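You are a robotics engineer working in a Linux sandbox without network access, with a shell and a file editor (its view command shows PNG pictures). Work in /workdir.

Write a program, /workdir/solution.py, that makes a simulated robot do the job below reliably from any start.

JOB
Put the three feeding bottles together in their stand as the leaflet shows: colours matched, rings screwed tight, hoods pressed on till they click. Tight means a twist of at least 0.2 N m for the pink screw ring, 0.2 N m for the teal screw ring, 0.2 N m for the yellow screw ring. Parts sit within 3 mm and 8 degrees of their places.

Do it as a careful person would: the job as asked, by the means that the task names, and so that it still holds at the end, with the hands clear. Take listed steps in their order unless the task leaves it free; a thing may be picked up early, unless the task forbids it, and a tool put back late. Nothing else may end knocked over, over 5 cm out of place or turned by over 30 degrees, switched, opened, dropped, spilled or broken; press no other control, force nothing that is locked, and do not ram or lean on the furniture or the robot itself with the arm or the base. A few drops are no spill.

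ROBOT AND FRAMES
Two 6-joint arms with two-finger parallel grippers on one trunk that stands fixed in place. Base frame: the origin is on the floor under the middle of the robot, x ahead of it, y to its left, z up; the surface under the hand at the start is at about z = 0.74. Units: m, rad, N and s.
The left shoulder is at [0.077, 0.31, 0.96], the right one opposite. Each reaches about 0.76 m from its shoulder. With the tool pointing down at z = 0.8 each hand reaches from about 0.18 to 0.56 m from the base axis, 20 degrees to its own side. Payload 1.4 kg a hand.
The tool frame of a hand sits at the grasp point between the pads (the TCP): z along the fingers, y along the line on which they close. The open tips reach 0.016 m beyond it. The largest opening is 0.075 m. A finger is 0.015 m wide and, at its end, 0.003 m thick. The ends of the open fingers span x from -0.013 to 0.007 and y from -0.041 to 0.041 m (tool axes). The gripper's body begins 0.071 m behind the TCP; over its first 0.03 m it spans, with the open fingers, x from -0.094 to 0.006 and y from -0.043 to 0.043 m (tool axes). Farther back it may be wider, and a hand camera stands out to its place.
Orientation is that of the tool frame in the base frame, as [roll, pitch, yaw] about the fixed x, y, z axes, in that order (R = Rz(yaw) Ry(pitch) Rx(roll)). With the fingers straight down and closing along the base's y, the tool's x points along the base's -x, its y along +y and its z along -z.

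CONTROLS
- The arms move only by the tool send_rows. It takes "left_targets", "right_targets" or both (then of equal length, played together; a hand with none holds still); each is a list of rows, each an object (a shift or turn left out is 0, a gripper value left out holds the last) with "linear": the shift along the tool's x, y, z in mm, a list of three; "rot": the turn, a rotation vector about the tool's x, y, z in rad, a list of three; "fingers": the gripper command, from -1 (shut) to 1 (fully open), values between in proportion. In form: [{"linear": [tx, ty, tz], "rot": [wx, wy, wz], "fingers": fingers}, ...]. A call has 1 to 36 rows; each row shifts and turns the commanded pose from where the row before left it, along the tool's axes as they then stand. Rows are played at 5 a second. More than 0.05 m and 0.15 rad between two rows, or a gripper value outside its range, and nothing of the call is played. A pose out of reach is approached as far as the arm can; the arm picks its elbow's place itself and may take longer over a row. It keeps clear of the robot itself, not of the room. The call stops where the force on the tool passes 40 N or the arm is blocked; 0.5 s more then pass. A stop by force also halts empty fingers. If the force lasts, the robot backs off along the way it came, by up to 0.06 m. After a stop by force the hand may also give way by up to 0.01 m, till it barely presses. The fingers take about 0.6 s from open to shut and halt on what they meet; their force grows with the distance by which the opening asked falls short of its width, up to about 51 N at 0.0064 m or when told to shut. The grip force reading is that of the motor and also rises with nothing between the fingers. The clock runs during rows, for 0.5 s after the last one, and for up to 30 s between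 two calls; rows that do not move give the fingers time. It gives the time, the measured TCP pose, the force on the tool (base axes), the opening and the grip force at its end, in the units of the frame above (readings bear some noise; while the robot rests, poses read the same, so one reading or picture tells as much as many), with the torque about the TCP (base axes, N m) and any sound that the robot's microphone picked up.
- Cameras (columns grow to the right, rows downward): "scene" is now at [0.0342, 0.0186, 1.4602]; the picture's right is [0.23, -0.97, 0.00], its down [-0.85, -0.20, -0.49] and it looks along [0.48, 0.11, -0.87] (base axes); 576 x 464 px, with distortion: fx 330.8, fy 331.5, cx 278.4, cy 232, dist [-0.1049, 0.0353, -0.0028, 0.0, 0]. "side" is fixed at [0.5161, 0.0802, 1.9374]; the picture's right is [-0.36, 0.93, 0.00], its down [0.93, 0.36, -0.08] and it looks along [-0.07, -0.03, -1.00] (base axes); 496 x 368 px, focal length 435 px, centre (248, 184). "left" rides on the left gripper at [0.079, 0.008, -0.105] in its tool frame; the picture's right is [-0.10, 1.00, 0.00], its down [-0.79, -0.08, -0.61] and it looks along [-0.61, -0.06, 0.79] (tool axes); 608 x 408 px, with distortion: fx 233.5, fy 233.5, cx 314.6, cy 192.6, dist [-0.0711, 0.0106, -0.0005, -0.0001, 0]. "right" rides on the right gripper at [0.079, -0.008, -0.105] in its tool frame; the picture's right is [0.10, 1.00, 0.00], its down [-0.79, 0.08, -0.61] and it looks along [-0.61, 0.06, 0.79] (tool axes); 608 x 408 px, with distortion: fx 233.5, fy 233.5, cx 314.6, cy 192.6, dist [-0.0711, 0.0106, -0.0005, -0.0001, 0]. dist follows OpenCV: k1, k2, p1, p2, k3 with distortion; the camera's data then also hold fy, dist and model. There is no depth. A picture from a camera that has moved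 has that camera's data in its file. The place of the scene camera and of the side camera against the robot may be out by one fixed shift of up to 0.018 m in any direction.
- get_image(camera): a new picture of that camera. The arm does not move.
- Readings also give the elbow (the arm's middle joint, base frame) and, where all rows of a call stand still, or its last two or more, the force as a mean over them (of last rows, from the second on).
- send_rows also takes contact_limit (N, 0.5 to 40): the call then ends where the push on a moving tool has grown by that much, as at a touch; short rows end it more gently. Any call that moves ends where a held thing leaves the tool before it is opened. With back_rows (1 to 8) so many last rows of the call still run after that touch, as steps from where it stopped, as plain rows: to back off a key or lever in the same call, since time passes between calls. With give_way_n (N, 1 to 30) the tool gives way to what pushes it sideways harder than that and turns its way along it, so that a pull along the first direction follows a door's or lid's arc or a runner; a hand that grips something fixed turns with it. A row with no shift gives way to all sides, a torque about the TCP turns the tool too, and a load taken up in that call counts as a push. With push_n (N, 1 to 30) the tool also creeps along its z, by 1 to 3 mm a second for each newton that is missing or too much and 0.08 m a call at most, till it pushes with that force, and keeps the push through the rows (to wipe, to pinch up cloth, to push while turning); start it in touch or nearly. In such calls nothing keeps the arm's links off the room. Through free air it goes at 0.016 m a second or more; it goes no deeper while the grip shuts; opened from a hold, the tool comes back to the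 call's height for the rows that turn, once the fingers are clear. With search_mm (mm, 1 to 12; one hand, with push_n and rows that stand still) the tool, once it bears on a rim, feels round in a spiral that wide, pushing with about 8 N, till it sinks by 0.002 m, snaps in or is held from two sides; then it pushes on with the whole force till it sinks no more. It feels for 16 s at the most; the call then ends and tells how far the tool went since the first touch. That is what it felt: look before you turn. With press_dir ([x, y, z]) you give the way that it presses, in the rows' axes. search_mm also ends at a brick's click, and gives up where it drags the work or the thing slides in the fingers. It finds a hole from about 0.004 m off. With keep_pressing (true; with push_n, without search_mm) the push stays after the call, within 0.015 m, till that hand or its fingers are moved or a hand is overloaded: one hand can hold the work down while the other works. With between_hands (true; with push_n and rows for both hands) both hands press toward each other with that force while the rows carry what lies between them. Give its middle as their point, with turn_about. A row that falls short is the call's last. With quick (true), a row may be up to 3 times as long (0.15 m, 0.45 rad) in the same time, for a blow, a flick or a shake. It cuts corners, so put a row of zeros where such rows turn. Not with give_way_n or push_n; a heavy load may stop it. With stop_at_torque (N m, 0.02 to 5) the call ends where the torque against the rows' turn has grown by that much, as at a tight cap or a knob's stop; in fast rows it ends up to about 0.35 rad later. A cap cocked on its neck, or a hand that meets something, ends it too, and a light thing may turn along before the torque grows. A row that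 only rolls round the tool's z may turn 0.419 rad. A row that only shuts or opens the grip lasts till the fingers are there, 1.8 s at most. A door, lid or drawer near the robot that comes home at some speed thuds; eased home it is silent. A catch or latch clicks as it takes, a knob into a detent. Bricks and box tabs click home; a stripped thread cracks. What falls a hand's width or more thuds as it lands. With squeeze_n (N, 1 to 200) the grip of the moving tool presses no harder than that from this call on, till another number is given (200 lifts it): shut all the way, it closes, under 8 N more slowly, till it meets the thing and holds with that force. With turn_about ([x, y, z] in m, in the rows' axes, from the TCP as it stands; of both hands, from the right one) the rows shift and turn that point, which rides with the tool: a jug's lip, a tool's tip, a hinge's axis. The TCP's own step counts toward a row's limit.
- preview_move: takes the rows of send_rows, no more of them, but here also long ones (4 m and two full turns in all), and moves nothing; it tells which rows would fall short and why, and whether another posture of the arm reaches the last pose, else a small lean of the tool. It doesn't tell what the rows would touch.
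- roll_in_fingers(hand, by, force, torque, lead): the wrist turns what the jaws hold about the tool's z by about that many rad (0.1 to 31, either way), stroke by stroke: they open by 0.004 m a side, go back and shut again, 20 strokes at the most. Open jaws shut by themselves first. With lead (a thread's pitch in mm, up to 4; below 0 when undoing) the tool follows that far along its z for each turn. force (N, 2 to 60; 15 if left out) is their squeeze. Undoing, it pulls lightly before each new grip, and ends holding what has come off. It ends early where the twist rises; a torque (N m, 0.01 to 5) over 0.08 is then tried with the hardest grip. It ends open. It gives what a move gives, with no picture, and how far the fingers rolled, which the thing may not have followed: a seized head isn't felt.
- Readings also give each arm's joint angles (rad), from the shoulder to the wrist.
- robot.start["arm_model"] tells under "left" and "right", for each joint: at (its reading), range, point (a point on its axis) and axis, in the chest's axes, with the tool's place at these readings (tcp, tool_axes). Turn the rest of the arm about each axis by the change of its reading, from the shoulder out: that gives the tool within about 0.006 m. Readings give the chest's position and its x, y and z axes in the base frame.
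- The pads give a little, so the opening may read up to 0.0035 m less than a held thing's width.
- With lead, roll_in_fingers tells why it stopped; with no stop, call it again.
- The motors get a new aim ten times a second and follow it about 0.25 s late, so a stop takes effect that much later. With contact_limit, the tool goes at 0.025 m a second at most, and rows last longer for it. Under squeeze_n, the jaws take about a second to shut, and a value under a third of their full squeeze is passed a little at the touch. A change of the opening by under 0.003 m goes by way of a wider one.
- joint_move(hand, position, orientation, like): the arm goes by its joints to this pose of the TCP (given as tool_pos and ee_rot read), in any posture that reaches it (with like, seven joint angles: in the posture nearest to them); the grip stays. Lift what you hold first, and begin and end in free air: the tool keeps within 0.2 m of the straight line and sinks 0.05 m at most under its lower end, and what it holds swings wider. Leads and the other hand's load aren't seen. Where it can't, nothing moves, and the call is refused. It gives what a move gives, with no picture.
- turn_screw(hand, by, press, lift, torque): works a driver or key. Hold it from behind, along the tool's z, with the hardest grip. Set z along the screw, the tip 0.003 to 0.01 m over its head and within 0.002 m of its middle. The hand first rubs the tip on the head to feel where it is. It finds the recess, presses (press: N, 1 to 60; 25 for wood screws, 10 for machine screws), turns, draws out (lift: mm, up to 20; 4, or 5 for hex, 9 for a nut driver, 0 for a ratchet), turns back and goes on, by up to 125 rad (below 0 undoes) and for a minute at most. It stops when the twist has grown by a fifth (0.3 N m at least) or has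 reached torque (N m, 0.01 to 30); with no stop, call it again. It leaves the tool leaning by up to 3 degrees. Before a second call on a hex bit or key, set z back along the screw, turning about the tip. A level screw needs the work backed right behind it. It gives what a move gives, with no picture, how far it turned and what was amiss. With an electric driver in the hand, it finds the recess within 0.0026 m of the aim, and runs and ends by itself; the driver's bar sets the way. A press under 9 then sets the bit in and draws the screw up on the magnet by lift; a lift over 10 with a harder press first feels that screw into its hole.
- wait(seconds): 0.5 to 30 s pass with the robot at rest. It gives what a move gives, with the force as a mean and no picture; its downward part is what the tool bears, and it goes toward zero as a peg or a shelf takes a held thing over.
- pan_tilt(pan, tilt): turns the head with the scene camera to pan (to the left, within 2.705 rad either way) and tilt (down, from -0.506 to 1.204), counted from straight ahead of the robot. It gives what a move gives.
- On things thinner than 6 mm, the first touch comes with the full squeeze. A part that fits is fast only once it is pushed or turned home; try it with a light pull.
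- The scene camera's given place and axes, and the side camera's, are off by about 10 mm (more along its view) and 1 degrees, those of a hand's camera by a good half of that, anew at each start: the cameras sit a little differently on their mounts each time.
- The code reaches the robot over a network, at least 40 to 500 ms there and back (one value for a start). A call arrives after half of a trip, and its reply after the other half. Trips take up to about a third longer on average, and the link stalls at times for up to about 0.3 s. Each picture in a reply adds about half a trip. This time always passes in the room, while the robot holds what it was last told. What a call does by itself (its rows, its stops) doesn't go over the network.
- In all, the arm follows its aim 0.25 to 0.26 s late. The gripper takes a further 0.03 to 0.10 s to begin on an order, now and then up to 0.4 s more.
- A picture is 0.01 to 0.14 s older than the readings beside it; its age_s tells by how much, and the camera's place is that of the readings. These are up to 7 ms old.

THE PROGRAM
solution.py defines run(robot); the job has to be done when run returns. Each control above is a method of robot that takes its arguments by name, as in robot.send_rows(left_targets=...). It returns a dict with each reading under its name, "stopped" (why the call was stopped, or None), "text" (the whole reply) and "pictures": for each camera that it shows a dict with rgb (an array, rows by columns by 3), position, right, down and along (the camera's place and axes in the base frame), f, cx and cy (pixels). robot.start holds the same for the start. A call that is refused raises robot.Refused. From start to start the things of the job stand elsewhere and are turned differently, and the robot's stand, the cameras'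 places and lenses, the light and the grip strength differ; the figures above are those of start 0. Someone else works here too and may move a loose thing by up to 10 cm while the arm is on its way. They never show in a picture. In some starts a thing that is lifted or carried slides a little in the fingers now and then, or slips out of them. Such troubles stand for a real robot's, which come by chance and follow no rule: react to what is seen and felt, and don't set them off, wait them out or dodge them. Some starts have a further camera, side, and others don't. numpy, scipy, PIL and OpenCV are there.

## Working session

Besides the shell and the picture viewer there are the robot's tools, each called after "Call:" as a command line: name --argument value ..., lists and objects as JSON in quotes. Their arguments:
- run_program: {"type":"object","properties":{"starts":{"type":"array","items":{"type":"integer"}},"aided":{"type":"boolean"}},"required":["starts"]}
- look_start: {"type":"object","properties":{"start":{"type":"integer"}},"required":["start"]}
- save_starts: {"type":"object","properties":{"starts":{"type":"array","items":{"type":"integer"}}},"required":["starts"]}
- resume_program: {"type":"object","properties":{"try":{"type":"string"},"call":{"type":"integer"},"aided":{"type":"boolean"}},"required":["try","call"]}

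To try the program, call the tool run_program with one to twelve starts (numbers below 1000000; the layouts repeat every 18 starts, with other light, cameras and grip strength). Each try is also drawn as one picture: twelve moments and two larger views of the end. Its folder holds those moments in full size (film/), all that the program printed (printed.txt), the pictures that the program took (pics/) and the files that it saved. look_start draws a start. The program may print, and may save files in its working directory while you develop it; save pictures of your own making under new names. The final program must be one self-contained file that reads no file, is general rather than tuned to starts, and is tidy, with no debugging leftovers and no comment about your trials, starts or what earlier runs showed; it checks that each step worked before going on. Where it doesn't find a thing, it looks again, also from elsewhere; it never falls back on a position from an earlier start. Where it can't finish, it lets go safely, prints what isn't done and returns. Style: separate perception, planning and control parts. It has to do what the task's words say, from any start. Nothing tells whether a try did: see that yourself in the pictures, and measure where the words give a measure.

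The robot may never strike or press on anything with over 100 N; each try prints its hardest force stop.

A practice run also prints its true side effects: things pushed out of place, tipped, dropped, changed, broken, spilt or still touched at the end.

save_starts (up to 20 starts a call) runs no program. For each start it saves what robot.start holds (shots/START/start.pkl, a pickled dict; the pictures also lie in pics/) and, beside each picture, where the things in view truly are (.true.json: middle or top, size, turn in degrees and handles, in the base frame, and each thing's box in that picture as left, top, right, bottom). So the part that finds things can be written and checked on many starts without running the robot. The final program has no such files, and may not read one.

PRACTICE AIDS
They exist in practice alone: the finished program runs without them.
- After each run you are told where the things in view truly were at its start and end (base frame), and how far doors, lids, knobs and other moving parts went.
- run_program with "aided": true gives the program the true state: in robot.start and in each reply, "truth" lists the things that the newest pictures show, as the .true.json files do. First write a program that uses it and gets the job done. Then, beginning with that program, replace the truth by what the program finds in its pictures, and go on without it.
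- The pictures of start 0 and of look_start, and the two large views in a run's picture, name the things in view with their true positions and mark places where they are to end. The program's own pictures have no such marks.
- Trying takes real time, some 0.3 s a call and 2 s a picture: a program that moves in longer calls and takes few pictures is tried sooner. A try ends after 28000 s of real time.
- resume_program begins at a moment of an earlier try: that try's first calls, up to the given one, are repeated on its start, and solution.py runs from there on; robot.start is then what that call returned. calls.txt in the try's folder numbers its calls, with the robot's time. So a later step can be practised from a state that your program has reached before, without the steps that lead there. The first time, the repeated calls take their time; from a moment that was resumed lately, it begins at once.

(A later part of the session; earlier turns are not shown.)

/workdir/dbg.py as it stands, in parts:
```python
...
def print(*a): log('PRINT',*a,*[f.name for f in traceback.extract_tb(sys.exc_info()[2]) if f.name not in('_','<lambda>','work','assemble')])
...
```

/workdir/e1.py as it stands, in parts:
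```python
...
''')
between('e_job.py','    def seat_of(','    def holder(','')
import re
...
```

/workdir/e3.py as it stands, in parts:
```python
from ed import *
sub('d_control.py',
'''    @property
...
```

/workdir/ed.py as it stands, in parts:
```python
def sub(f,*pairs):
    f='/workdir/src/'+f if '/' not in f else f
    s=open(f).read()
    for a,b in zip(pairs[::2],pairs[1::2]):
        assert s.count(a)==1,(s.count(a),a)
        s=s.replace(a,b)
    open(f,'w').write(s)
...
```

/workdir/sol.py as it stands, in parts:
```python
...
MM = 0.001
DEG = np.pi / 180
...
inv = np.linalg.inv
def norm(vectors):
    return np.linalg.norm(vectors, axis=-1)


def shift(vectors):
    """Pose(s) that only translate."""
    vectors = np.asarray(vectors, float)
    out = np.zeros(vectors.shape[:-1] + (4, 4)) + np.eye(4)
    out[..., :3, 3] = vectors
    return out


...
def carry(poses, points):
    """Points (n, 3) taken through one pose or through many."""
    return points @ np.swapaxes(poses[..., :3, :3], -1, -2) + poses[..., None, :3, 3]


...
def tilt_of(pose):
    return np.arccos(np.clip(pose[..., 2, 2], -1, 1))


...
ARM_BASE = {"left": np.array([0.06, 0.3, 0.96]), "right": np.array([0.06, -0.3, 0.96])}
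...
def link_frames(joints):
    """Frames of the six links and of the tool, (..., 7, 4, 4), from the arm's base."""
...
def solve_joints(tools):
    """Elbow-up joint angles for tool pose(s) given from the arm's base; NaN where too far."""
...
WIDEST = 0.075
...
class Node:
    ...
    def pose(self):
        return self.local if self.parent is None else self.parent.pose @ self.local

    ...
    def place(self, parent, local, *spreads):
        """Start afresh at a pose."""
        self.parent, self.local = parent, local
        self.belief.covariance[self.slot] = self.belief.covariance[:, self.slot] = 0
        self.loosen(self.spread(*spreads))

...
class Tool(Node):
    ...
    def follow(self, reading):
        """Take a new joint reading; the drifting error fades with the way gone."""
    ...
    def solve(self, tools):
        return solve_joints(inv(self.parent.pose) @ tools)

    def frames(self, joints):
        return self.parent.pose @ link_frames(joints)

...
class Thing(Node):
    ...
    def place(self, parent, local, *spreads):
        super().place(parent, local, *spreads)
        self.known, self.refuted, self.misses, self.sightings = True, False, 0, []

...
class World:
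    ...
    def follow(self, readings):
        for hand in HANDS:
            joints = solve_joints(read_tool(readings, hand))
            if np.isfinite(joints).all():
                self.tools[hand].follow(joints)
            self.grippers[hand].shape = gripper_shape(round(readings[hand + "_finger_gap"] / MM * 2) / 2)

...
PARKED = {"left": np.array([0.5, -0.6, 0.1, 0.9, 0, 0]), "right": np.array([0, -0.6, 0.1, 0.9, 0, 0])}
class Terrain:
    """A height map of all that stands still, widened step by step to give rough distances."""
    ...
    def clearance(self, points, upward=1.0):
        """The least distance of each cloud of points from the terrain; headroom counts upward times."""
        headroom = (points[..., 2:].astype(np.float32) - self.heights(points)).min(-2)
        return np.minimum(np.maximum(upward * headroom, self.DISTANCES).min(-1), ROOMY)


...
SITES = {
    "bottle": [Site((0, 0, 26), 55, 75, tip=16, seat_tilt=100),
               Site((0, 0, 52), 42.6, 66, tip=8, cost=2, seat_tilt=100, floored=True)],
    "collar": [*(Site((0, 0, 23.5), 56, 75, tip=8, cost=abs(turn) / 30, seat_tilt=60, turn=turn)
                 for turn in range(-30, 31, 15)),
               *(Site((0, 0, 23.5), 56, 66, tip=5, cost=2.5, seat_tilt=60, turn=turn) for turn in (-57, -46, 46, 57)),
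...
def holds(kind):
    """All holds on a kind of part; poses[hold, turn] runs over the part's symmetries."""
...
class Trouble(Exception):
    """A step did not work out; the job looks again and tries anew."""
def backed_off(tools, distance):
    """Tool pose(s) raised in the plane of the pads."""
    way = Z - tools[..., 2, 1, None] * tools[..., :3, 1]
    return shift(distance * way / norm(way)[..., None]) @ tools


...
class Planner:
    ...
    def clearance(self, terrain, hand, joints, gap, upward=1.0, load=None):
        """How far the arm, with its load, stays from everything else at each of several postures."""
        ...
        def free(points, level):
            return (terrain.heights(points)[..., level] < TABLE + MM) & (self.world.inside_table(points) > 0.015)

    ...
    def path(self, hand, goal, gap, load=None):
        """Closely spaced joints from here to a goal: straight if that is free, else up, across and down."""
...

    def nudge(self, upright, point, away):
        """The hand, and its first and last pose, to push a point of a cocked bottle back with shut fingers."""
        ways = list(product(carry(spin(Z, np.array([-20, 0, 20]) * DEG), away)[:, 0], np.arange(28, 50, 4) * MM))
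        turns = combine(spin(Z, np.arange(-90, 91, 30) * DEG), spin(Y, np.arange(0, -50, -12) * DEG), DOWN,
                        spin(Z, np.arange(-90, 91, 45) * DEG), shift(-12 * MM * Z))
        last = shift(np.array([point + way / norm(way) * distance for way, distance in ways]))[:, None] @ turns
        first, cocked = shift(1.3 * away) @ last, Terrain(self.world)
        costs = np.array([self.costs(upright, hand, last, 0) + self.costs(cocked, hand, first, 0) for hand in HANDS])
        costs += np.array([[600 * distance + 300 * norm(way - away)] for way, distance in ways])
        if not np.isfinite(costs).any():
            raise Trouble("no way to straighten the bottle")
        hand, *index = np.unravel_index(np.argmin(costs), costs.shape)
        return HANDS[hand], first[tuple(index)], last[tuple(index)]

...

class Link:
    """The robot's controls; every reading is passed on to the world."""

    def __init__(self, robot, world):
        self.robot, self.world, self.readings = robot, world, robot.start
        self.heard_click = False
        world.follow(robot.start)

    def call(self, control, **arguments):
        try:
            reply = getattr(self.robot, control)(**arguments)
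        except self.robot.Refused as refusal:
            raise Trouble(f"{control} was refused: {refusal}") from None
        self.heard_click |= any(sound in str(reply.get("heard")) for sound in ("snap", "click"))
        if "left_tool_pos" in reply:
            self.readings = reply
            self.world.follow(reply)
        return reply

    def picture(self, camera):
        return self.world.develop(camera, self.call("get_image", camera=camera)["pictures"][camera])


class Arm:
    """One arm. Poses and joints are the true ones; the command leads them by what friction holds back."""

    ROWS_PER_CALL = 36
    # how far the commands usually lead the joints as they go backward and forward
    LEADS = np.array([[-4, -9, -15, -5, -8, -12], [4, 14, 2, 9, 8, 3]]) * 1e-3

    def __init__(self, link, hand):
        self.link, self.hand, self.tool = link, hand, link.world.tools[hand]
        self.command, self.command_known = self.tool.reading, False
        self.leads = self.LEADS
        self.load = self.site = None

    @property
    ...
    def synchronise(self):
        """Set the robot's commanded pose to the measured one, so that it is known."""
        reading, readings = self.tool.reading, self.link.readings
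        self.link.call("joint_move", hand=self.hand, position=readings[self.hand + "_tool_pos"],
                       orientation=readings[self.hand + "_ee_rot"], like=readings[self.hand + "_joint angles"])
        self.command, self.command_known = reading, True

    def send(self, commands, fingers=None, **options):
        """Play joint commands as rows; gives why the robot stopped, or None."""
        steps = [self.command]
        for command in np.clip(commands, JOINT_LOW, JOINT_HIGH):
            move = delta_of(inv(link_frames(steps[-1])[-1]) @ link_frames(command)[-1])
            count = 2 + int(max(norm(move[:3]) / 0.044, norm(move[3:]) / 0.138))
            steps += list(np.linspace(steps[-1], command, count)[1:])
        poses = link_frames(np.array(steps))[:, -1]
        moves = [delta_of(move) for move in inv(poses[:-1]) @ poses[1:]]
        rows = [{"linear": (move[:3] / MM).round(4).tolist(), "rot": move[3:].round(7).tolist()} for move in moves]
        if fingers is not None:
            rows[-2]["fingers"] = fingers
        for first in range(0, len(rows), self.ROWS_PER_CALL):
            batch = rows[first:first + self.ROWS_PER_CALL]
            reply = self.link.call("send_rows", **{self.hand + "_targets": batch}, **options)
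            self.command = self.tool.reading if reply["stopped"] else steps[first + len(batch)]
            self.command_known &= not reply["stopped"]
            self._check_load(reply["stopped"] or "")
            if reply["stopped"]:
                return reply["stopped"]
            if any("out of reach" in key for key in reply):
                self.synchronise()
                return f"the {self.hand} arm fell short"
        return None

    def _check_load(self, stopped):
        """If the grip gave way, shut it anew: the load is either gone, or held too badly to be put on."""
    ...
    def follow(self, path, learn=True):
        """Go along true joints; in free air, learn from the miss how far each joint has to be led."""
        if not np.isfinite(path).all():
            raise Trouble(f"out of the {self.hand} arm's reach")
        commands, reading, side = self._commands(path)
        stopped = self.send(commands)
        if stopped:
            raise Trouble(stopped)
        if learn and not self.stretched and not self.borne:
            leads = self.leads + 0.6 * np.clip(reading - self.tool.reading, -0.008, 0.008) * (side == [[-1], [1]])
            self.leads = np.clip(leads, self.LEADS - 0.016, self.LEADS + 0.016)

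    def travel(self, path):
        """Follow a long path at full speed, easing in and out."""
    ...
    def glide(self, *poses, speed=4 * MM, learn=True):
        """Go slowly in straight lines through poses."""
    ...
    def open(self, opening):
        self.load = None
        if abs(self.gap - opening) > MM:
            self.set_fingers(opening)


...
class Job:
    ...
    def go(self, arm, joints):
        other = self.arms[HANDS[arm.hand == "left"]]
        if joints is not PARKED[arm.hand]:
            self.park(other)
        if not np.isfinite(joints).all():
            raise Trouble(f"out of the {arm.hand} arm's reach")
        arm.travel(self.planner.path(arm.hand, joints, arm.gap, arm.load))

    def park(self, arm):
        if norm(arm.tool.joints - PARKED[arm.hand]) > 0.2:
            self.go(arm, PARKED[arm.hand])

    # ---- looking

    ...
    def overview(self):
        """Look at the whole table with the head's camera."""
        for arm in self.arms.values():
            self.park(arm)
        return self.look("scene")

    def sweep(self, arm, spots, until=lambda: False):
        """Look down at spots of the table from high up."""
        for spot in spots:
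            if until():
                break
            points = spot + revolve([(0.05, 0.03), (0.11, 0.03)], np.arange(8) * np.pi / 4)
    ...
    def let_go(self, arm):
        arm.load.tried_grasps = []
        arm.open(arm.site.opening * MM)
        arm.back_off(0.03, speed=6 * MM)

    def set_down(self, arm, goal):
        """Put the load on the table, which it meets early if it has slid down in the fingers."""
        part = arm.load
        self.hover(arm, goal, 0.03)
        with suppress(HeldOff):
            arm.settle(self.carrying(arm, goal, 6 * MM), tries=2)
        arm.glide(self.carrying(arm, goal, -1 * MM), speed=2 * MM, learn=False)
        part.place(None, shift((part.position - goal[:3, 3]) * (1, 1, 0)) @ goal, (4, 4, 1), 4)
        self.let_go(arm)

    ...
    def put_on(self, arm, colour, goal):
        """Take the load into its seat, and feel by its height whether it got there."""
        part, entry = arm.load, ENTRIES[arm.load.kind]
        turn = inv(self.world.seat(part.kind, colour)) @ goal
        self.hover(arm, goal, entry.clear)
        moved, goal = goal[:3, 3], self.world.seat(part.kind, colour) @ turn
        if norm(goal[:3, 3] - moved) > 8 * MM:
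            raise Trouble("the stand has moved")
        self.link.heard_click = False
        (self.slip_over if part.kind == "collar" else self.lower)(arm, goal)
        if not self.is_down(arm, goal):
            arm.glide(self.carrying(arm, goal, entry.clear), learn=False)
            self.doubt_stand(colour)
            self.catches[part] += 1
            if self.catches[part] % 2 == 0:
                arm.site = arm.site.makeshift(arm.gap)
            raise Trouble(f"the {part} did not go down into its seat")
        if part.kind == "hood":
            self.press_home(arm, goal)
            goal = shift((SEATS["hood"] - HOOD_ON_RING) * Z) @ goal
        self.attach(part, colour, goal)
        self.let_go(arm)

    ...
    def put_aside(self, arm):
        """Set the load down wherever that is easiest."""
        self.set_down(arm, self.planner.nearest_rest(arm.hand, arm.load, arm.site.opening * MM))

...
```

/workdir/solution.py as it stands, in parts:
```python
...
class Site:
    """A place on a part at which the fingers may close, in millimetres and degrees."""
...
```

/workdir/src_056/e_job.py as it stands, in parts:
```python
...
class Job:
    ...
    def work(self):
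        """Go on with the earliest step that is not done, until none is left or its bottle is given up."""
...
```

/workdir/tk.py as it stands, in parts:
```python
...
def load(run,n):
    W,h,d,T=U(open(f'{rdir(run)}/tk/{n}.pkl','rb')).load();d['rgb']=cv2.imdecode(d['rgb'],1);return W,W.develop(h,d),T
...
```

View /workdir/v/a164.png

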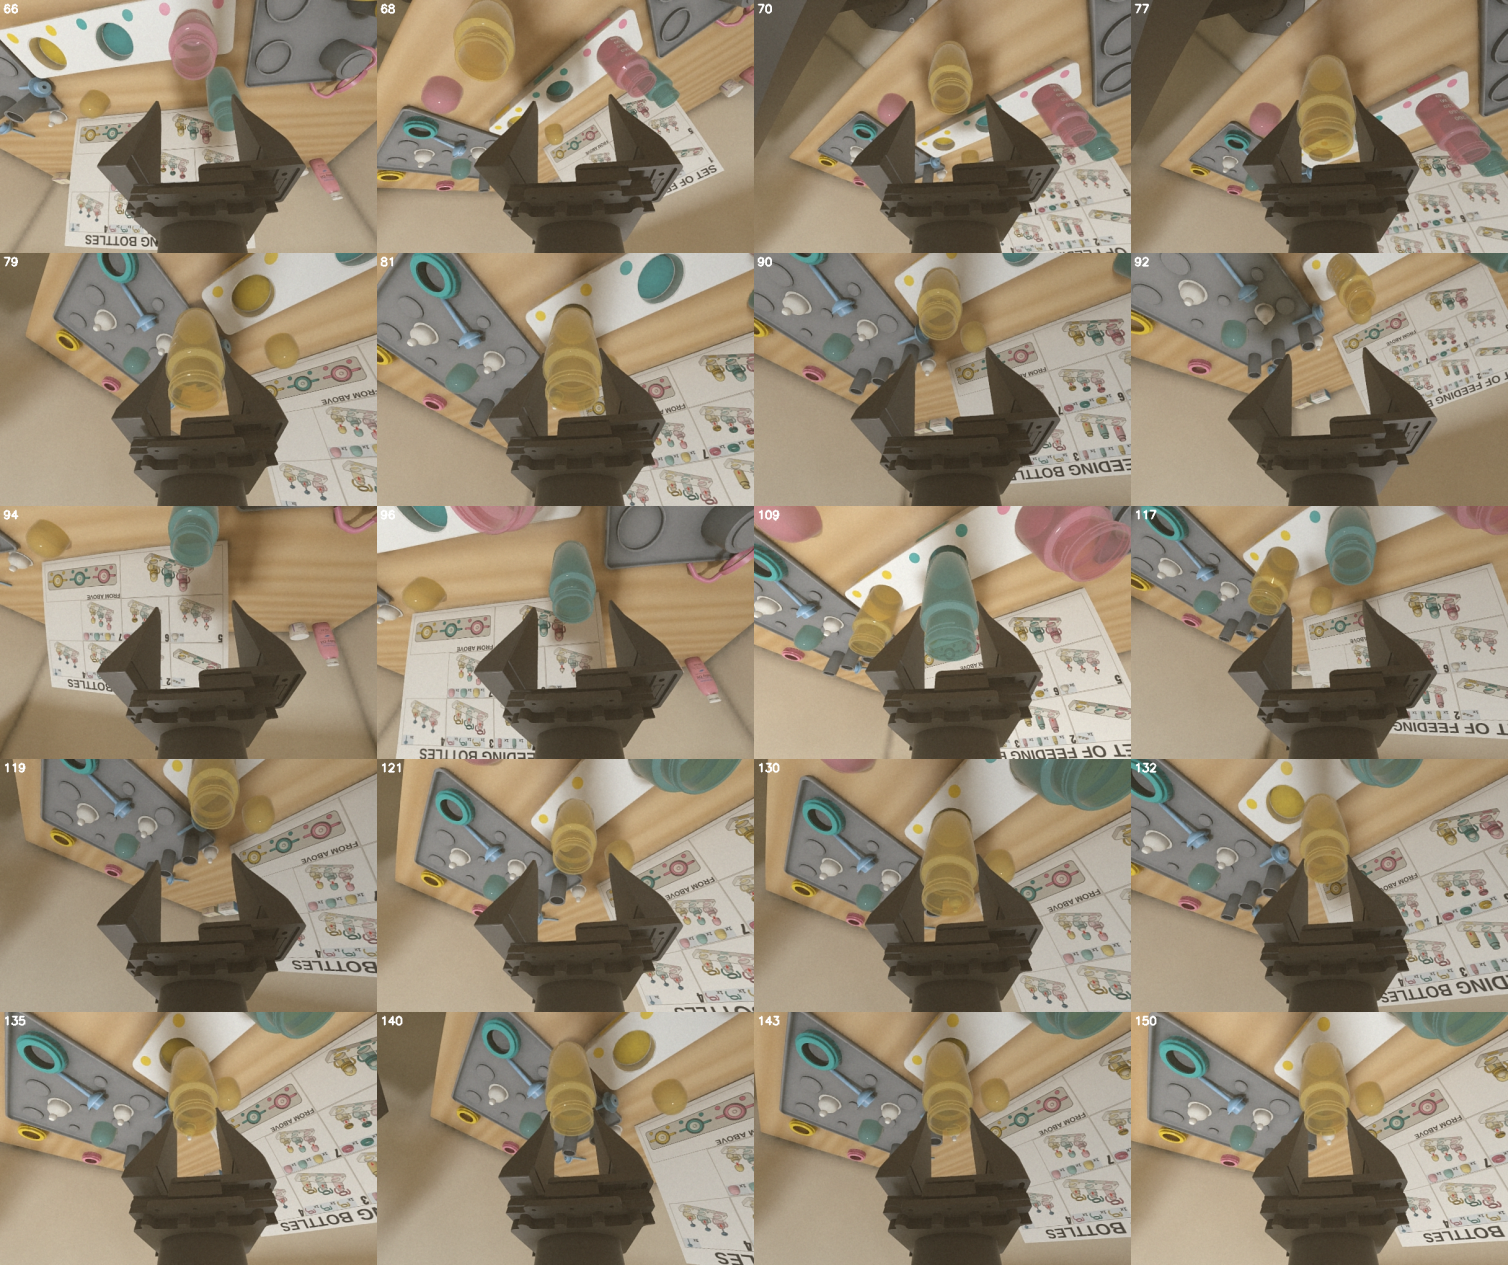

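View /workdir/v/a169.png

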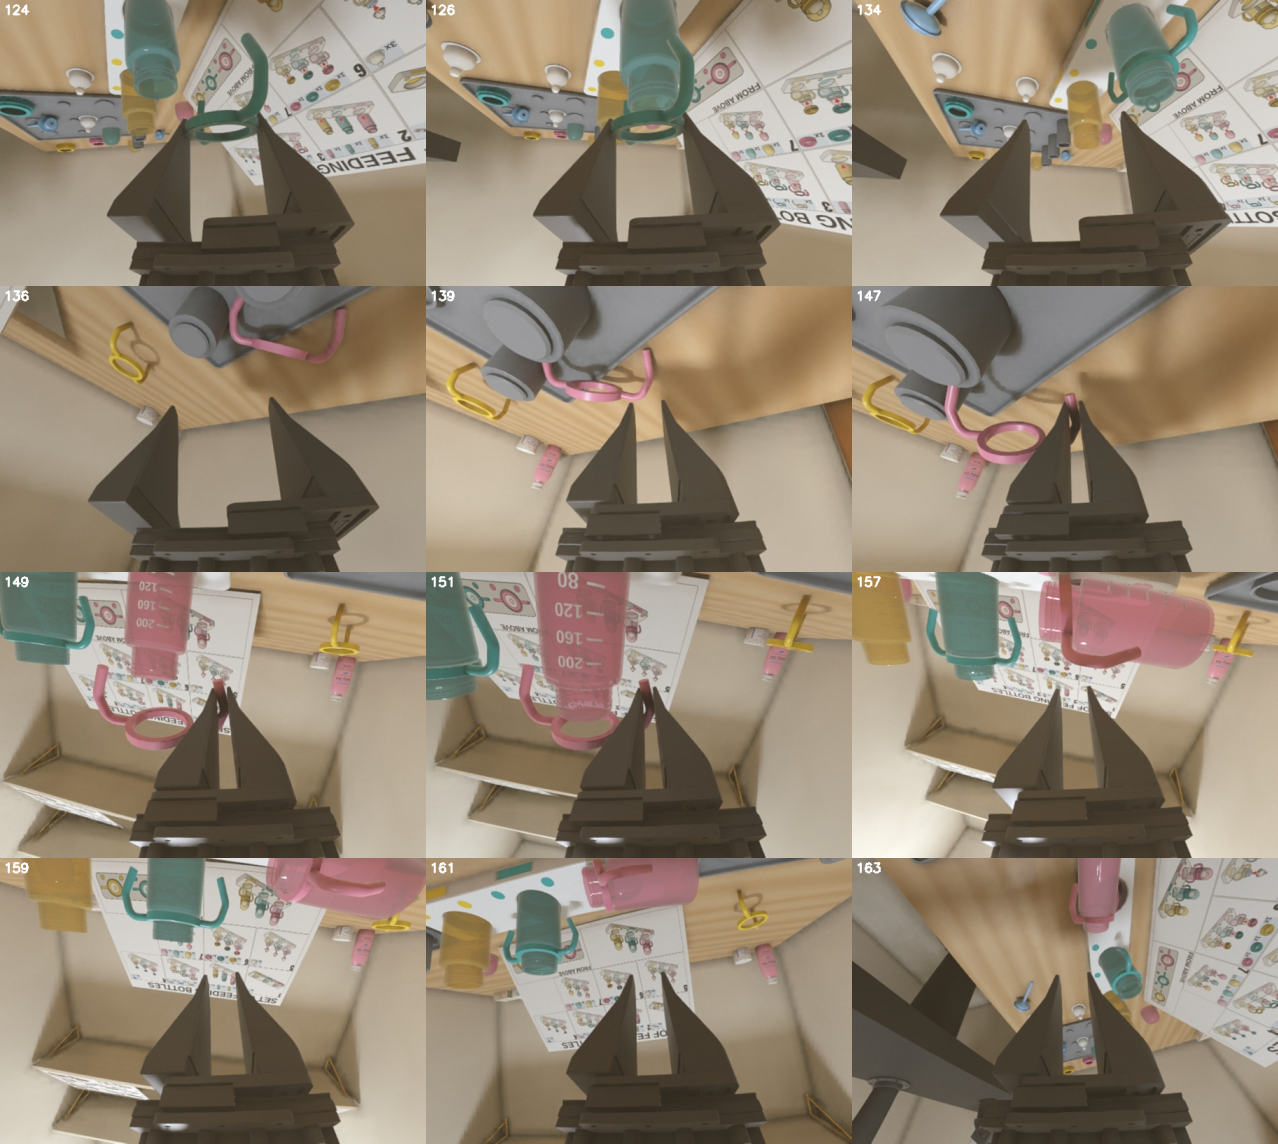

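```bash
cd /workdir && grep -n "def backed_off" -A9 src/*.py; sed -n 77,222p src/c_plan.py; grep -n "def view" -A45 src/c_plan.py; grep -n "class Route" -A95 src/c_plan.py; grep -n "def collar" -A16 src/*.py; cat ed.py; cat build.py; sed -n 150,158p runs/057_start169/calls.txt
```

```text
src/c_plan.py:221:def backed_off(tools, distance):
src/c_plan.py-222-    """Tool pose(s) raised in the plane of the pads."""
src/c_plan.py-223-    way = Z - tools[..., 2, 1, None] * tools[..., :3, 1]
src/c_plan.py-224-    return shift(distance * way / norm(way)[..., None]) @ tools
src/c_plan.py-225-
src/c_plan.py-226-
src/c_plan.py-227-def posture_cost(joints):
src/c_plan.py-228-    """Grows as joint readings near their ends, a straight elbow or a locked wrist; infinite past them."""
src/c_plan.py-229-    spare = np.minimum(joints - JOINT_LOW, JOINT_HIGH - joints).min(-1)
src/c_plan.py-230-    bend, side = joints[..., 2] - STRAIGHT_ELBOW, abs(joints[..., 4])
@dataclass(frozen=True)
class Site:
    """A place on a part at which the fingers may close, in millimetres and degrees."""
    at: tuple
    width: float
    opening: float
    tip: float
    cost: float = 0.0
    seat_tilt: float = -1.0
    turn: float = 0.0
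    roll: float = 0.0
    floored: bool = False
    firmness: float = 1.0

    @property
    def contact(self):
        """The site as seen from the tool."""
        return np.array([-2, 0, 16 - self.tip]) * MM

    @property
    def frame(self):
        return shift(np.array(self.at) * MM) @ spin(Z, self.turn * DEG) @ spin(X, self.roll * DEG)

    def makeshift(self, gap):
        """The same site, good for nothing but setting the part down to take it anew."""
        return replace(self, width=gap / MM, seat_tilt=-1)

    def squared(self, kind, pose):
        """A part's pose from the tool once the pads have centred it and turned it square to themselves."""
        site = max(pose @ symmetries(kind) @ self.frame,
                   key=lambda site: site[1, 1] - 20 * norm(site[:3, 3] - self.contact))
        squaring = about(site[:3, 3], small_move(np.r_[0, 0, 0, np.cross(site[:3, 1], Y)]))
        return shift(-site[1, 3] * Y) @ squaring @ pose

    def grasp(self, tilt):
        """The tool's pose on the part. Its tips pass the site by tip; if floored, they go no lower when tilted."""
        corners = np.array([(x, 0, z) for z, *xs, _ in FINGER[:3] for x in xs]) * MM - self.contact
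        lift = self.floored * max((corners @ (np.sin(tilt), 0, np.cos(tilt))).max() - self.tip * MM, 0)
        ahead = self.floored * 2.5 * MM * np.sin(tilt)
        return self.frame @ shift((ahead, 0, lift)) @ spin(Y, -tilt) @ DOWN @ shift(-self.contact)

    def fouls(self, points):
        """Whether points of the part, given from the tool, meet the gripper anywhere but at the pads."""
        x, y, z = points.T / MM
        back, front, thickness = finger_section(z)
        beside = (abs(y) > self.width / 2 + 2) & (abs(y) < self.opening / 2 + thickness + 2)
        return (((beside | (z < -48)) & (z < 17.5) & (x > back - 1.5) & (x < front + 1.5)).any()
                or norm(points / MM - CAMERA_AT).min() < 22)

    def room(self, points):
        """How far points of the part, given from the tool, stay from the open fingers."""
        x, y, z = points.T / MM
        back, front, thickness = finger_section(z)
        inside = self.opening / 2 - abs(y)
        return np.max([back - x, x - front, inside, -inside - thickness, z - 16], 0).min()

    def pinched(self, points, margin):
        """The width of what lies between the pads, were these larger by a margin all round."""
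        x, y, z = points.T / MM
        back, front, _ = finger_section(z)
        between = (abs(y) < self.opening / 2) & (np.max([back - x, x - front, z - 16], 0) < margin)
        return np.ptp(y[between]) if between.any() else 0.0


SITES = {
    "bottle": [Site((0, 0, 26), 55, 75, tip=16, seat_tilt=100),
               Site((0, 0, 52), 42.6, 66, tip=8, cost=2, seat_tilt=100, floored=True)],
    "collar": [*(Site((0, 0, 23.5), 56, 75, tip=8, cost=abs(turn) / 30, seat_tilt=60, turn=turn)
                 for turn in range(-30, 31, 15)),
               *(Site((0, 0, 23.5), 56, 66, tip=5, cost=2.5, seat_tilt=60, turn=turn) for turn in (-57, -46, 46, 57)),
               *(Site((48, 0, 17), 8, 30, tip=8, cost=4, seat_tilt=75, turn=turn) for turn in (0, 180)),
               *(Site((49.8, 0, -7.7), 9, 22, tip=6, cost=4, seat_tilt=90, turn=90 * side, roll=16 * side)
                 for side in (-1, 1)),
               *(Site((49.5, 0, 15), 9, 34, tip=6, cost=4, turn=turn * side)
                 for turn in (23, 46, 134, 157) for side in (-1, 1)),
               *(Site((radius * np.cos(angle * DEG), radius * np.sin(angle * DEG), 23.5), width, 26, tip=6, cost=3,
                      turn=angle + side, roll=roll) for angle in (45, 68, 90, 112, 135) for side in (-90, 90)
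                 for roll, radius, width in ((-90, 25, 7), (0, 24, 9), (90, 25, 7)))],
    "straw": [Site((0, 0, 30), 41.4, 62, tip=10, seat_tilt=100),
              Site((0, 0, 30), 41.4, 52, tip=7, cost=2, seat_tilt=100),
              Site((0, 0, 37), 26.5, 42, tip=4, cost=14, seat_tilt=60, floored=True, firmness=0.55),
              *(Site((0, 0, height), 6.8, 26, tip=6, cost=cost) for height, cost in ((6, 3), (-5, 4))),
              *(Site((0, 10, 30), 21, 38, tip=5, cost=15, turn=90 + roll, roll=roll, firmness=0.55)
                for roll in (-90, 90)),
              Site((0, 0, 30), 41.4, 50, tip=4, cost=7, seat_tilt=100),
              *(Site((0, -1.7 * side, 32.3), 32, opening, tip=7, cost=cost, roll=45 * side)
                for side in (-1, 1) for opening, cost in ((52, 4), (44, 6)))],
    "teat": [Site((0, 0, -8.5), 35.6, 58, tip=7.5, seat_tilt=66, floored=True),
             Site((0, 0, 12.5), 12.4, 36, tip=6, cost=3, floored=True)],
    "ring": [Site((0, 0, -0.5), 56.6, 75, tip=6, seat_tilt=48, floored=True),
             Site((0, 0, -0.5), 56.6, 66, tip=6, cost=2, seat_tilt=48, floored=True)],
    "hood": [Site((0, 0, -8), 54, 75, tip=10, seat_tilt=42, floored=True),
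             Site((0, 0, 6), 52.6, 75, tip=10, cost=2, floored=True, firmness=0.35)],
}
SQUEEZE = {"bottle": 40, "collar": 40, "straw": 15, "teat": 12, "ring": 30, "hood": 30}


def symmetries(kind):
    """The turns that leave a part looking the same."""
    return spin(Z, np.linspace(0, 2 * np.pi, 2 if kind == "collar" else 48, endpoint=False))


def end_on(kind, eyes, degrees):
    """How nearly eyes, given in a part's frame, look along a straw, whose head then hides the way it points."""
    return (kind == "straw") * ramp(np.arccos(abs(eyes[:, 2]) / norm(eyes)) / DEG, degrees, 22)


Holds = namedtuple("Holds", "sites poses costs seatable body")


@lru_cache(None)
def holds(kind):
    """All holds on a kind of part; poses[hold, turn] runs over the part's symmetries."""
    mix = np.random.default_rng(0)
    body = np.concatenate([mix.dirichlet(np.full(len(piece.points), 1 / len(piece.points)), 400) @ piece.points
                           for piece in SHAPES[kind].pieces])
    found = [(site, site.grasp(tilt * DEG), site.cost + (tilt / 60) ** 2, abs(tilt) <= site.seat_tilt)
             for site in SITES[kind]
             for tilt in range(-132, 133, 12 if site.roll or kind == "collar" and site.opening < 30 else 6)]
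    sites, poses, costs, seatable = zip(*[hold for hold in found if not hold[0].fouls(carry(inv(hold[1]), body))])
    costs = costs + 4 * end_on(kind, carry(np.array(poses), CAMERA_AT[None] * MM)[:, 0], 37)
    return Holds(sites, symmetries(kind) @ np.array(poses)[:, None], costs, np.array(seatable), body)


@lru_cache(None)
def skewed(kind, x, z):
    """The moves that turn each hold out of square about the tool's x and z, and what that costs."""
    options = holds(kind)
    moves = about(np.array([[site.contact] for site in options.sites]), spin(X, x) @ spin(Z, z))
    if x == z == 0:
        return moves, options.costs
    body = options.body[:: 1 + len(options.body) // 1300]
    rooms = [site.room(carry(inv(pose), body)) for site, pose in zip(options.sites, options.poses[:, 0] @ moves[:, 0])]
    return moves, options.costs + 20 * np.hypot(x, z) + 15 * ramp(np.array(rooms), 3, -1)


# ======================================================================================
# Planning: grasps, relays, views and paths
# ======================================================================================

class Trouble(Exception):
    """A step did not work out; the job looks again and tries anew."""


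def backed_off(tools, distance):
    """Tool pose(s) raised in the plane of the pads."""
345:    def view(self, hand, points, gap, load=None, near=None, subject=(), distance=0.17, used=()):
346-        """Joints at which a hand's camera sees points from a distance: near a tool pose, away from the eyes used."""
347-        tool, camera, uniform = self.world.tools[hand], self.world.cameras[hand], self.random.uniform
348-        centre, count = points.mean(0), 1500
349-        heading = np.arctan2(*(centre - ARM_BASE[hand])[1::-1])
350-        tools = (shift(centre + uniform((-0.17, -0.17, distance - 0.15), (0.17, 0.17, distance + 0.03), (count, 3)))
351-                 @ spin(Z, heading + uniform(-2, 2, count)) @ spin(Y, uniform(-1.1, 0.3, count))
352-                 @ spin(X, uniform(-0.5, 0.5, count)) @ DOWN)
353-        if near is not None:
354-            tools = np.r_[tools, shift(uniform((-0.08, -0.08, 0.01), (0.08, 0.08, 0.13), (count, 3))) @ near
355-                          @ spin(X, uniform(-0.3, 0.3, count)) @ spin(Y, uniform(-0.3, 0.3, count))]
356-        joints = tool.solve(tools)
357-        costs = 0.15 * posture_cost(joints - tool.offset) + (0.5 * norm(joints - tool.joints) if near is None
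358-                                                             else 2 * norm(joints - np.nan_to_num(tool.solve(near))))
359-        tools, joints, costs = (values[np.isfinite(costs)] for values in (tools, joints, costs))
360-        eyes = (tools @ camera.local)[:, None, :3, 3]
361-        pixels = camera.picture.to_pixels(carry(inv(tools @ camera.local), points))
362-        shown = pick_pixels(self.open_view(hand, load), pixels)
363-        rays = points + np.linspace(0.05, 0.8, 16)[:, None, None, None] * (eyes - points)
364-        shown &= (rays[..., 2] > Terrain(self.world, subject).heights(rays)[..., 0]).all(0)
365-        costs += 8 * (1 - shown.mean(1)) + 3 * abs(norm(eyes[:, 0] - centre) / distance - 1)
366-        if subject and tilt_of(subject[0].pose) > 45 * DEG:
367-            costs += 6 * end_on(subject[0].kind, carry(inv(subject[0].pose), eyes[:, 0]), 65)
368-        for eye in used:
369-            costs += 3 * ramp(norm(eyes[:, 0] - eye), 0.12, 0.02)
370-        best = np.argsort(costs)[:400]
371-        room = self.clearance(Terrain(self.world), hand, joints[best], gap if load else WIDEST, load=load)
372-        if not (room > 0.018).any():
373-            raise Trouble("no free view")
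374-        return joints[best[room > 0.018][0]]
375-
376-    def path(self, hand, goal, gap, load=None):
377-        """Closely spaced joints from here to a goal: straight if that is free, else up, across and down."""
378-        tool, terrain = self.world.tools[hand], Terrain(self.world)
379-
380-        def climb(joints, height, stray):
381-            pose = tool.frames(joints)[-1]
382-            *drift, pitch = stray * self.random.normal((-0.02, 0, 0, -0.3), (0.05, 0.05, 0, 0.35))
383-            rises = np.arange(0, height - pose[2, 3], 0.015)[1:, None]
384-            pitching = about(pose[:3, 3], spin(spin(Z, joints[0])[:3, 1], pitch * ramp(rises[:, 0], 0, 0.12)))
385-            steps = tool.solve(shift(rises * Z + ramp(rises, 0.03, 0.12) * drift) @ pitching @ pose)
386-            steps = steps[np.isfinite(steps).all(1)] - tool.offset
387-            return np.vstack([joints, np.clip(steps, JOINT_LOW + 0.04, JOINT_HIGH - 0.04) + tool.offset])
388-
389-        # a load is carried low, so that it does not fall far if it slips
390-        heights = np.arange(min(tool.position[2], tool.frames(goal)[-1, 2, 3], 1.0), 1.13, 0.025)
448:class Route:
449-    """The cheapest way of a part to its seat: straight there, or set down on the table and taken anew."""
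450-
451-    RELAY_COST, PINCH_COST = 5.0, 30.0
452-    # a pick that goes wrong may send the part out of reach, so its cost counts twice beyond this
453-    EASY = 8.0
454-    SKEWS = [(x * DEG, z * DEG) for x in range(-30, 31, 10) for z in range(-30, 31, 10) if 0 < np.hypot(x, z) < 33]
455-
456-    def __init__(self, planner, part, seat, when="now"):
457-        """When is "now", "later" (once the earlier steps are done) or "early" (to a relay that stays in reach)."""
458-        self.planner, self.part, self.seat, self.holds = planner, part, seat, holds(part.kind)
459-        world, self.early, self.later = planner.world, when == "early", when == "later"
460-        gone = [part] + [other for other in world.parts
461-                         if self.later and STEPS.index(other.kind) < STEPS.index(part.kind)]
462-        towers = None if when == "now" else max(seat[2, 3] + part.shape.points[:, 2].max(), TABLE + 0.13)
463-        self.around_relays = Terrain(world, gone, towers)
464-        self.terrain = Terrain(world, gone) if self.early else self.around_relays
465-        self.around_seat = Terrain(world, gone + world.parts_at(seat))
466-        self.gaps = np.array([[site.opening * MM] for site in self.holds.sites])
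467-        self.entry = ENTRIES[part.kind].clear
468-        self.seating = {hand: self._reach(self.around_seat, hand, seat[None], self.holds.seatable, lift=self.entry)[0]
469-                        for hand in HANDS}
470-
471-    def _reach(self, terrain, hand, poses, wanted=slice(None), stride=1, **options):
472-        """The cost of each hold on the part at each of its poses."""
473-        out = np.full((len(poses), len(self.gaps)), np.inf)
474-        tools = poses[:, None, None] @ self.holds.poses[wanted, ::stride]
475-        out[:, wanted] = self.planner.costs(terrain, hand, tools, self.gaps[wanted], **options).min(2)
476-        return out
477-
478-    @cached_property
479-    def relays(self):
480-        """The relay poses, the cost from each to the seat, and for each hand the cost onward from each hold."""
481-        kind = self.part.kind
482-        stages = STAGES.get(kind, []) if tilt_of(self.part.pose) > 45 * DEG else []
483-        tilts = [rest[0] for rest in usual_rests(kind)] + stages
484-        poses = self.planner.relay_poses(self.around_relays, self.part, tilts)
485-        shaky = tilt_of(poses) > 0.1 if stages else (kind == "collar") & (tilt_of(poses) < 0.5)
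486-        reach = {hand: self._reach(self.around_relays, hand, poses, stride=1 if kind == "collar" else 3)
487-                 for hand in HANDS}
488-        onward = self.seating
489-        for _ in range(2):
490-            rest = np.min([(reach[hand] + self.holds.costs + onward[hand]).min(1) for hand in HANDS], 0)
491-            rest += self.RELAY_COST * (1 + 2 * shaky)
492-            onward = {hand: np.vstack([self.seating[hand], reach[hand] + rest[:, None]]).min(0) for hand in HANDS}
493-        if self.early:
494-            onward = {hand: (reach[hand] + rest[:, None]).min(0, initial=np.inf) for hand in HANDS}
495-        return poses, rest, onward
496-
497-    def picks(self, skews):
498-        """For each hand and skew: the best grasp of each hold on the part where it lies, and its cost."""
499-        widths = np.array([[site.width * MM] for site in self.holds.sites])
500-        for hand, (x, z) in product(HANDS, skews):
501-            if norm(self.part.position - ARM_BASE[hand]) < 0.85:
502-                moves, own_costs = skewed(self.part.kind, x, z)
503-                grasps = self.holds.poses @ moves
504-                tools = self.part.pose @ grasps
505-                costs = self.planner.costs(self.terrain, hand, tools, self.gaps) + own_costs[:, None]
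506-                if self.planner.world.parts_at(self.part.pose):
507-                    costs += np.minimum(self.planner.costs(self.terrain, hand, tools, widths), 25)
508-                costs += 4 * tried_before(self.part, tools)
509-                costs += np.maximum(costs - self.EASY, 0)
510-                yield hand, grasps[np.arange(len(grasps)), costs.argmin(1)], costs.min(1)
511-
512-    def pinches(self, hand, count=50000):
513-        """Picks by any thin bit of the part, to fetch it from where no proper hold reaches."""
514-        part, random, site = self.part, self.planner.random, Site((0, 0, 0), 8, 30, tip=6)
515-        body = carry(part.pose, self.holds.body[:: 1 + len(self.holds.body) // 4000])
516-        heading = np.arctan2(*(part.position - ARM_BASE[hand])[1::-1])
517-        aside, tilt, roll = random.uniform((-0.8, 0, -1), (0.8, 1.25, 1), (count, 3)).T
518-        tools = (shift(random.choice(body, count)) @ spin(Z, heading + aside) @ spin(Y, -tilt) @ DOWN @ spin(Z, roll)
519-                 @ shift(-site.contact))
520-        costs = self.planner.costs(self.terrain, hand, tools, site.opening * MM)
521-        for index in np.flatnonzero(costs < 30)[:800]:
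522-            points, grasp = carry(inv(tools[index]), body), inv(part.pose) @ tools[index]
523-            room, width = site.room(points), site.pinched(points, -2)
524-            if room > 2 and width > 4:
525-                x, y, z = grasp[:3, 1]
526-                there = replace(site, at=tuple(carry(grasp, site.contact)[0] / MM), width=width,
527-                                turn=np.arctan2(-x, y) / DEG, roll=np.arcsin(z) / DEG)
528-                flaws = 6 * ramp(room, 8, 2) + site.pinched(points, 4) - width
529-                yield Pick(self.PINCH_COST + 2 * (costs[index] + flaws), hand, there, grasp)
530-
531-    def best_pick(self, ready=None):
532-        def cheapest(onward):
533-            found = [Pick(np.inf, None, None, None)]
534-            for hand, grasps, costs in picks:
535-                total = costs + onward[hand] - 2 * (hand == ready)
536-                found.append(Pick(total.min(), hand, self.holds.sites[total.argmin()], grasps[total.argmin()]))
537-            return min(found, key=lambda pick: pick.cost)
538-
539-        def easiest():
540-            return min((costs.min() for *_, costs in picks), default=np.inf)
541-
542-        picks = list(self.picks([(0, 0)]))
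543-        if easiest() > 13:
def sub(f,*pairs):
    f='/workdir/src/'+f if '/' not in f else f
    s=open(f).read()
    for a,b in zip(pairs[::2],pairs[1::2]):
        assert s.count(a)==1,(s.count(a),a)
        s=s.replace(a,b)
    open(f,'w').write(s)
def between(f,a,b,new):
    f='/workdir/src/'+f
    s=open(f).read();assert s.count(a)==1,(s.count(a),a);i=s.index(a);j=s.index(b,i+1) if b else len(s)
    open(f,'w').write(s[:i]+new+s[j:])
import glob,sys
src=''.join(open(f).read() for f in sorted(glob.glob('/workdir/src/[a-y]_*.py')))
open('/workdir/sol.py','w').write(src)
if __name__=="__main__" and len(sys.argv)>1:
    open('/workdir/solution.py','w').write(src+(open('/workdir/src/z_debug.py').read() if sys.argv[1]=='dev' else ''))
150 284.2 s send_rows
151 284.4 s get_image
152 286.8 s send_rows
153 292.6 s send_rows
154 294.1 s send_rows
155 295.7 s send_rows
156 298.1 s send_rows
157 298.3 s get_image
158 301.0 s send_rows
```

```bash
cd /workdir && grep -n "^ENTRIES" -B3 -A9 src/*.py; grep -n "fell short\|HeldOff" src/*.py; cat > e9.py <<'EOF'
from ed import *
sub('d_control.py',
'''class Link:
''','''class FellShort(Trouble):
    """The robot did not play a row out, as it keeps within reach and clear of itself."""


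class Link:
''',
'''    ROWS_PER_CALL = 36
''','''    ROWS_PER_CALL = 36
    SHORT = "the arm fell short"
''',
'''        """Set the robot's commanded pose to the measured one, so that it is known."""
        reading, readings = self.tool.reading, self.link.readings
        self.link.call("joint_move", hand=self.hand, position=readings[self.hand + "_tool_pos"],
                       orientation=readings[self.hand + "_ee_rot"], like=readings[self.hand + "_joint angles"])
        self.command, self.command_known = reading, True
''','''        """Set the robot's commanded pose to the measured one, so that it is known; the robot may refuse that."""
        reading, readings = self.tool.reading, self.link.readings
        with suppress(Trouble):
            self.link.call("joint_move", hand=self.hand, position=readings[self.hand + "_tool_pos"],
                           orientation=readings[self.hand + "_ee_rot"], like=readings[self.hand + "_joint angles"])
            self.command, self.command_known = reading, True
''',
'''            self.command = self.tool.reading if reply["stopped"] else steps[first + len(batch)]
            self.command_known &= not reply["stopped"]
            self._check_load(reply["stopped"] or "")
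            if reply["stopped"]:
                return reply["stopped"]
            if any("out of reach" in key for key in reply):
                self.synchronise()
                return f"the {self.hand} arm fell short"
''','''            stopped = reply["stopped"] or (self.SHORT if any("out of reach" in key for key in reply) else "")
            self.command = self.tool.reading if stopped else steps[first + len(batch)]
            self.command_known &= not stopped
            self._check_load(stopped)
            if stopped == self.SHORT:
                self.synchronise()
            if stopped:
                return stopped
''',
'''            raise Trouble(stopped)
        if learn''','''            raise (FellShort if stopped == self.SHORT else Trouble)(stopped)
        if learn''')
sub('c_plan.py',
'''    def nudge(self, upright, point, away):
''','''    def outward(self, hand, gap, load=None):
        """Joints that take a hand straight away from its shoulder if it is close to it, as far as the way is free."""
        tool = self.world.tools[hand]
        away = (tool.position - ARM_BASE[hand]) * (1, 1, 0)
        distances = np.linspace(0, np.clip(0.27 - norm(away), 0, 0.1), 14)[1:, None]
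        joints = np.vstack([tool.joints, tool.solve(shift(distances * away / norm(away)) @ tool.pose)])
        joints = joints[np.isfinite(joints).all(1)]
        room = self.clearance(Terrain(self.world), hand, joints, gap, load=load)
        return joints[np.minimum.accumulate(room) >= min(room[0], 6 * MM)]

    def nudge(self, upright, point, away):
''',
'''    def pinched(self, points, margin):
''','''    def hooks(self, part, tool):
        """Whether the open fingers would catch under the part as they rise."""
        risen = backed_off(tool, np.arange(12, 43, 6)[:, None] * MM)
        return self.room(carry(inv(risen) @ part.pose, holds(part.kind).body[::5]).reshape(-1, 3)) < 0

    def pinched(self, points, margin):
''')
sub('e_job.py',
'''        arm.travel(self.planner.path(arm.hand, joints, arm.gap, arm.load))
''','''        try:
            arm.travel(self.planner.path(arm.hand, joints, arm.gap, arm.load))
        except FellShort:
            arm.follow(self.planner.outward(arm.hand, arm.gap, arm.load), learn=False)
            arm.synchronise()
            raise
''',
'''        arm.load.tried_grasps = []
        arm.open(arm.site.opening * MM)
''','''        """Open the fingers and rise; from under a collar's handle they are first drawn out backward."""
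        part, site = arm.load, arm.site
        part.tried_grasps = []
        arm.open(site.opening * MM)
        if part.kind == "collar" and site.hooks(part, arm.tool.pose):
            arm.glide(arm.tool.pose @ shift(-(site.tip + 14) * MM * Z), learn=False)
''',
'''        (self.slip_over if part.kind == "collar" else self.lower)(arm, goal)
''','''        with suppress(HeldOff):
            (self.slip_over if part.kind == "collar" else self.lower)(arm, goal)
''',
'''        for arm in self.arms.values():
            try:
                if arm.load:
                    self.put_aside(arm)
                arm.open(WIDEST)
                self.park(arm)
            except Trouble as trouble:
                print(f"The {arm.hand} arm stays where it is: {trouble}")
''','''        for _, arm in product(range(3), self.arms.values()):
            try:
                if arm.load:
                    self.put_aside(arm)
                arm.open(WIDEST)
                self.park(arm)
            except Trouble as trouble:
                print(f"Taking the {arm.hand} arm away: {trouble}")
''')
EOF
python3 e9.py && python3 build.py && cat > t85.py <<'EOF'
from sol import *
import pickle
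np.set_printoptions(precision=3,suppress=True,linewidth=160)
W=pickle.load(open('v/W3.pkl','rb'));p=W.part('collar','pink');keep=p.pose;p.place(None,shift((.5,.2,.825)),1,1);H=holds('collar');R={}
for s,g,ok in zip(H.sites,H.poses[:,0],H.seatable):
    T=p.pose@g
    if ok: R.setdefault(SITES['collar'].index(s),[]).append(('H' if s.hooks(p,T) else '')+'%d'%(180-tilt_of(T)/DEG))
for k,v in R.items(): print(k,*v)
p.place(None,keep,1,1)
t=W.tools['right'];q=np.array([-0.16,0.521,0.669,0.907,0.085,-0.033]);q=solve_joints(shift(.07*Z)@link_frames(q)[-1]);t.follow(q);print(q,t.position)
J=Planner(W).outward('right',.04);print(len(J),t.frames(J)[[0,-1],-1,:3,3])
t.follow(PARKED['right']+[0,.9,0,0,0,0]);J=Planner(W).outward('right',.04);print(len(J),t.frames(J)[[0,-1],-1,:3,3])
EOF
python3 t85.py
```

```text
src/a_base.py-308-# heights over a part's resting place: clear of all, about to touch, as far as the fingers take it, and still good;
src/a_base.py-309-# and how far aside it is tried again if it catches
src/a_base.py-310-Entry = namedtuple("Entry", "clear touch aim good aside")
src/a_base.py:311:ENTRIES = {kind: Entry(*np.array(lengths) * MM) for kind, lengths in {
src/a_base.py-312-    "bottle": (40, 29, -3, 11, 3.2), "collar": (45, 27, 2, 14, 0), "straw": (84, 30, 14, 24, 5),
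src/a_base.py-313-    "teat": (28, 15, 1, 4.4, 2.4), "ring": (60, 17, 0, 5, 2.2), "hood": (48, 9, -1, 3, 2.5)}.items()}
src/a_base.py-314-
src/a_base.py-315-
src/a_base.py-316-def usual_rests(kind):
src/a_base.py-317-    return RESTS.get(kind, [UPRIGHT])[:2 if kind == "collar" else 1]
src/a_base.py-318-
src/a_base.py-319-
src/a_base.py-320-
src/d_control.py:5:class HeldOff(Trouble):
src/d_control.py:88:                return f"the {self.hand} arm fell short"
src/d_control.py:168:        raise HeldOff(f"the {self.hand} hand is held off its aim")
src/e_job.py:211:        with suppress(HeldOff):
src/e_job.py:410:            if "fell short" in stopped:
0 59 54 48 42 35 29 24 18 11 6 0 6 11 18 24 30 36 42 48 54 59
1 59 54 48 42 35 29 24 18 11 6 0 6 11 18 24 30 36 42 48 54 59
2 59 54 48 42 35 29 24 18 11 6 0 6 11 18 24 30 36 42 48 54 59
3 59 54 48 42 35 29 24 18 11 6 0 6 11 18 24 30 36 42 48 54 59
4 59 54 48 42 35 29 24 18 11 6 0 6 11 18 24 30 36 42 48 54 59
5 18 11 6 0 6 11 18 24 30 36 42 48
6 29 24 18 11 6 0 6 11 18 24 30 36 42 48 54 59
7 29 24 18 11 6 0 6 11 18 24 30 36 42 48 54 59
8 18 11 6 0 6 11 18 24 30 36 42 48
9 71 66 59 54 48 42 35 29 24 18 11 6 0 6 11 18 24 30 36
10 0 6 11 18 24 30 36 42 48 54 59 66 72
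11 H84 H72 H61 H49 H72 H84
12 H84 H72 H61 H49 H72 H84
[-0.16   0.312  0.602  1.183  0.085 -0.033] [ 0.192 -0.312  0.87 ]
14 [[ 0.192 -0.312  0.87 ]
 [ 0.292 -0.322  0.87 ]]
14 [[ 0.419 -0.303  0.928]
 [ 0.419 -0.303  0.928]]
```

```bash
cd /workdir && sed -i 's/if "fell short" in stopped:/if stopped == arm.SHORT:/' src/e_job.py && grep -n "arm.SHORT" -B8 -A4 src/e_job.py && python3 build.py final && cp solution.py final_058.py && awk 'length>120' solution.py | wc -l && cat >> solution.py <<'EOF'


import time


class CutShort(Exception):
    pass


def run(robot):
    job, count, call, hooks, outward = Job(robot), [0], Link.call, Site.hooks, Planner.outward

    def counted(self, control, **arguments):
        if count[0] > 335 or time.time() > DEADLINE or sum(k == "straw" for k, c in job.done) == 3 and not any(a.load for a in job.arms.values()):
            raise CutShort("shortened check ends here")
        try:
            reply = call(self, control, **arguments)
        except Trouble as trouble:
            print(count[0], trouble)
            raise
        count[0] += 1
        for key in reply:
            if "out of reach" in key:
                print(count[0], key, str(reply[key])[:260], [len(v) for v in arguments.values() if isinstance(v, list)], reply["left_tool_pos"], reply["right_tool_pos"])
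        return reply

    def told(self, part, tool):
        out = hooks(self, part, tool)
        if out:
            print(count[0], "drawing out of", part, self.at)
        return out

    def out(self, hand, *a):
        joints = outward(self, hand, *a)
        print(count[0], "outward", self.world.tools[hand].frames(joints)[[0, -1], -1, :3, 3].round(3).tolist())
        return joints

    Link.call, Site.hooks, Planner.outward = counted, told, out
    job.work()
EOF
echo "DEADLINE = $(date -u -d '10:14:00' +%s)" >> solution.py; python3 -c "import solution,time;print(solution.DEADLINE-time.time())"
```

```text
412-        return turned, stopped or ""
413-
414-    def twist(self, part, angle, press, wedge=0.0):
415-        """One stroke of up to an angle, clockwise if positive; gives the angle turned and whether it grew tight."""
416-        arm, pose, stroke = self.grip_to_turn(part, angle, press)
417-        try:
418-            turned, stopped = self.turn_gripped(part, pose, stroke, np.sign(angle),
419-                                                THREAD_PITCH * (press != LIGHT_PRESS), wedge)
420:            if stopped == arm.SHORT:
421-                part.tried_grasps.append(arm.tool.pose)
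422-        except Trouble:
423-            arm.synchronise()
424-            raise
0
982.1633434295654
```

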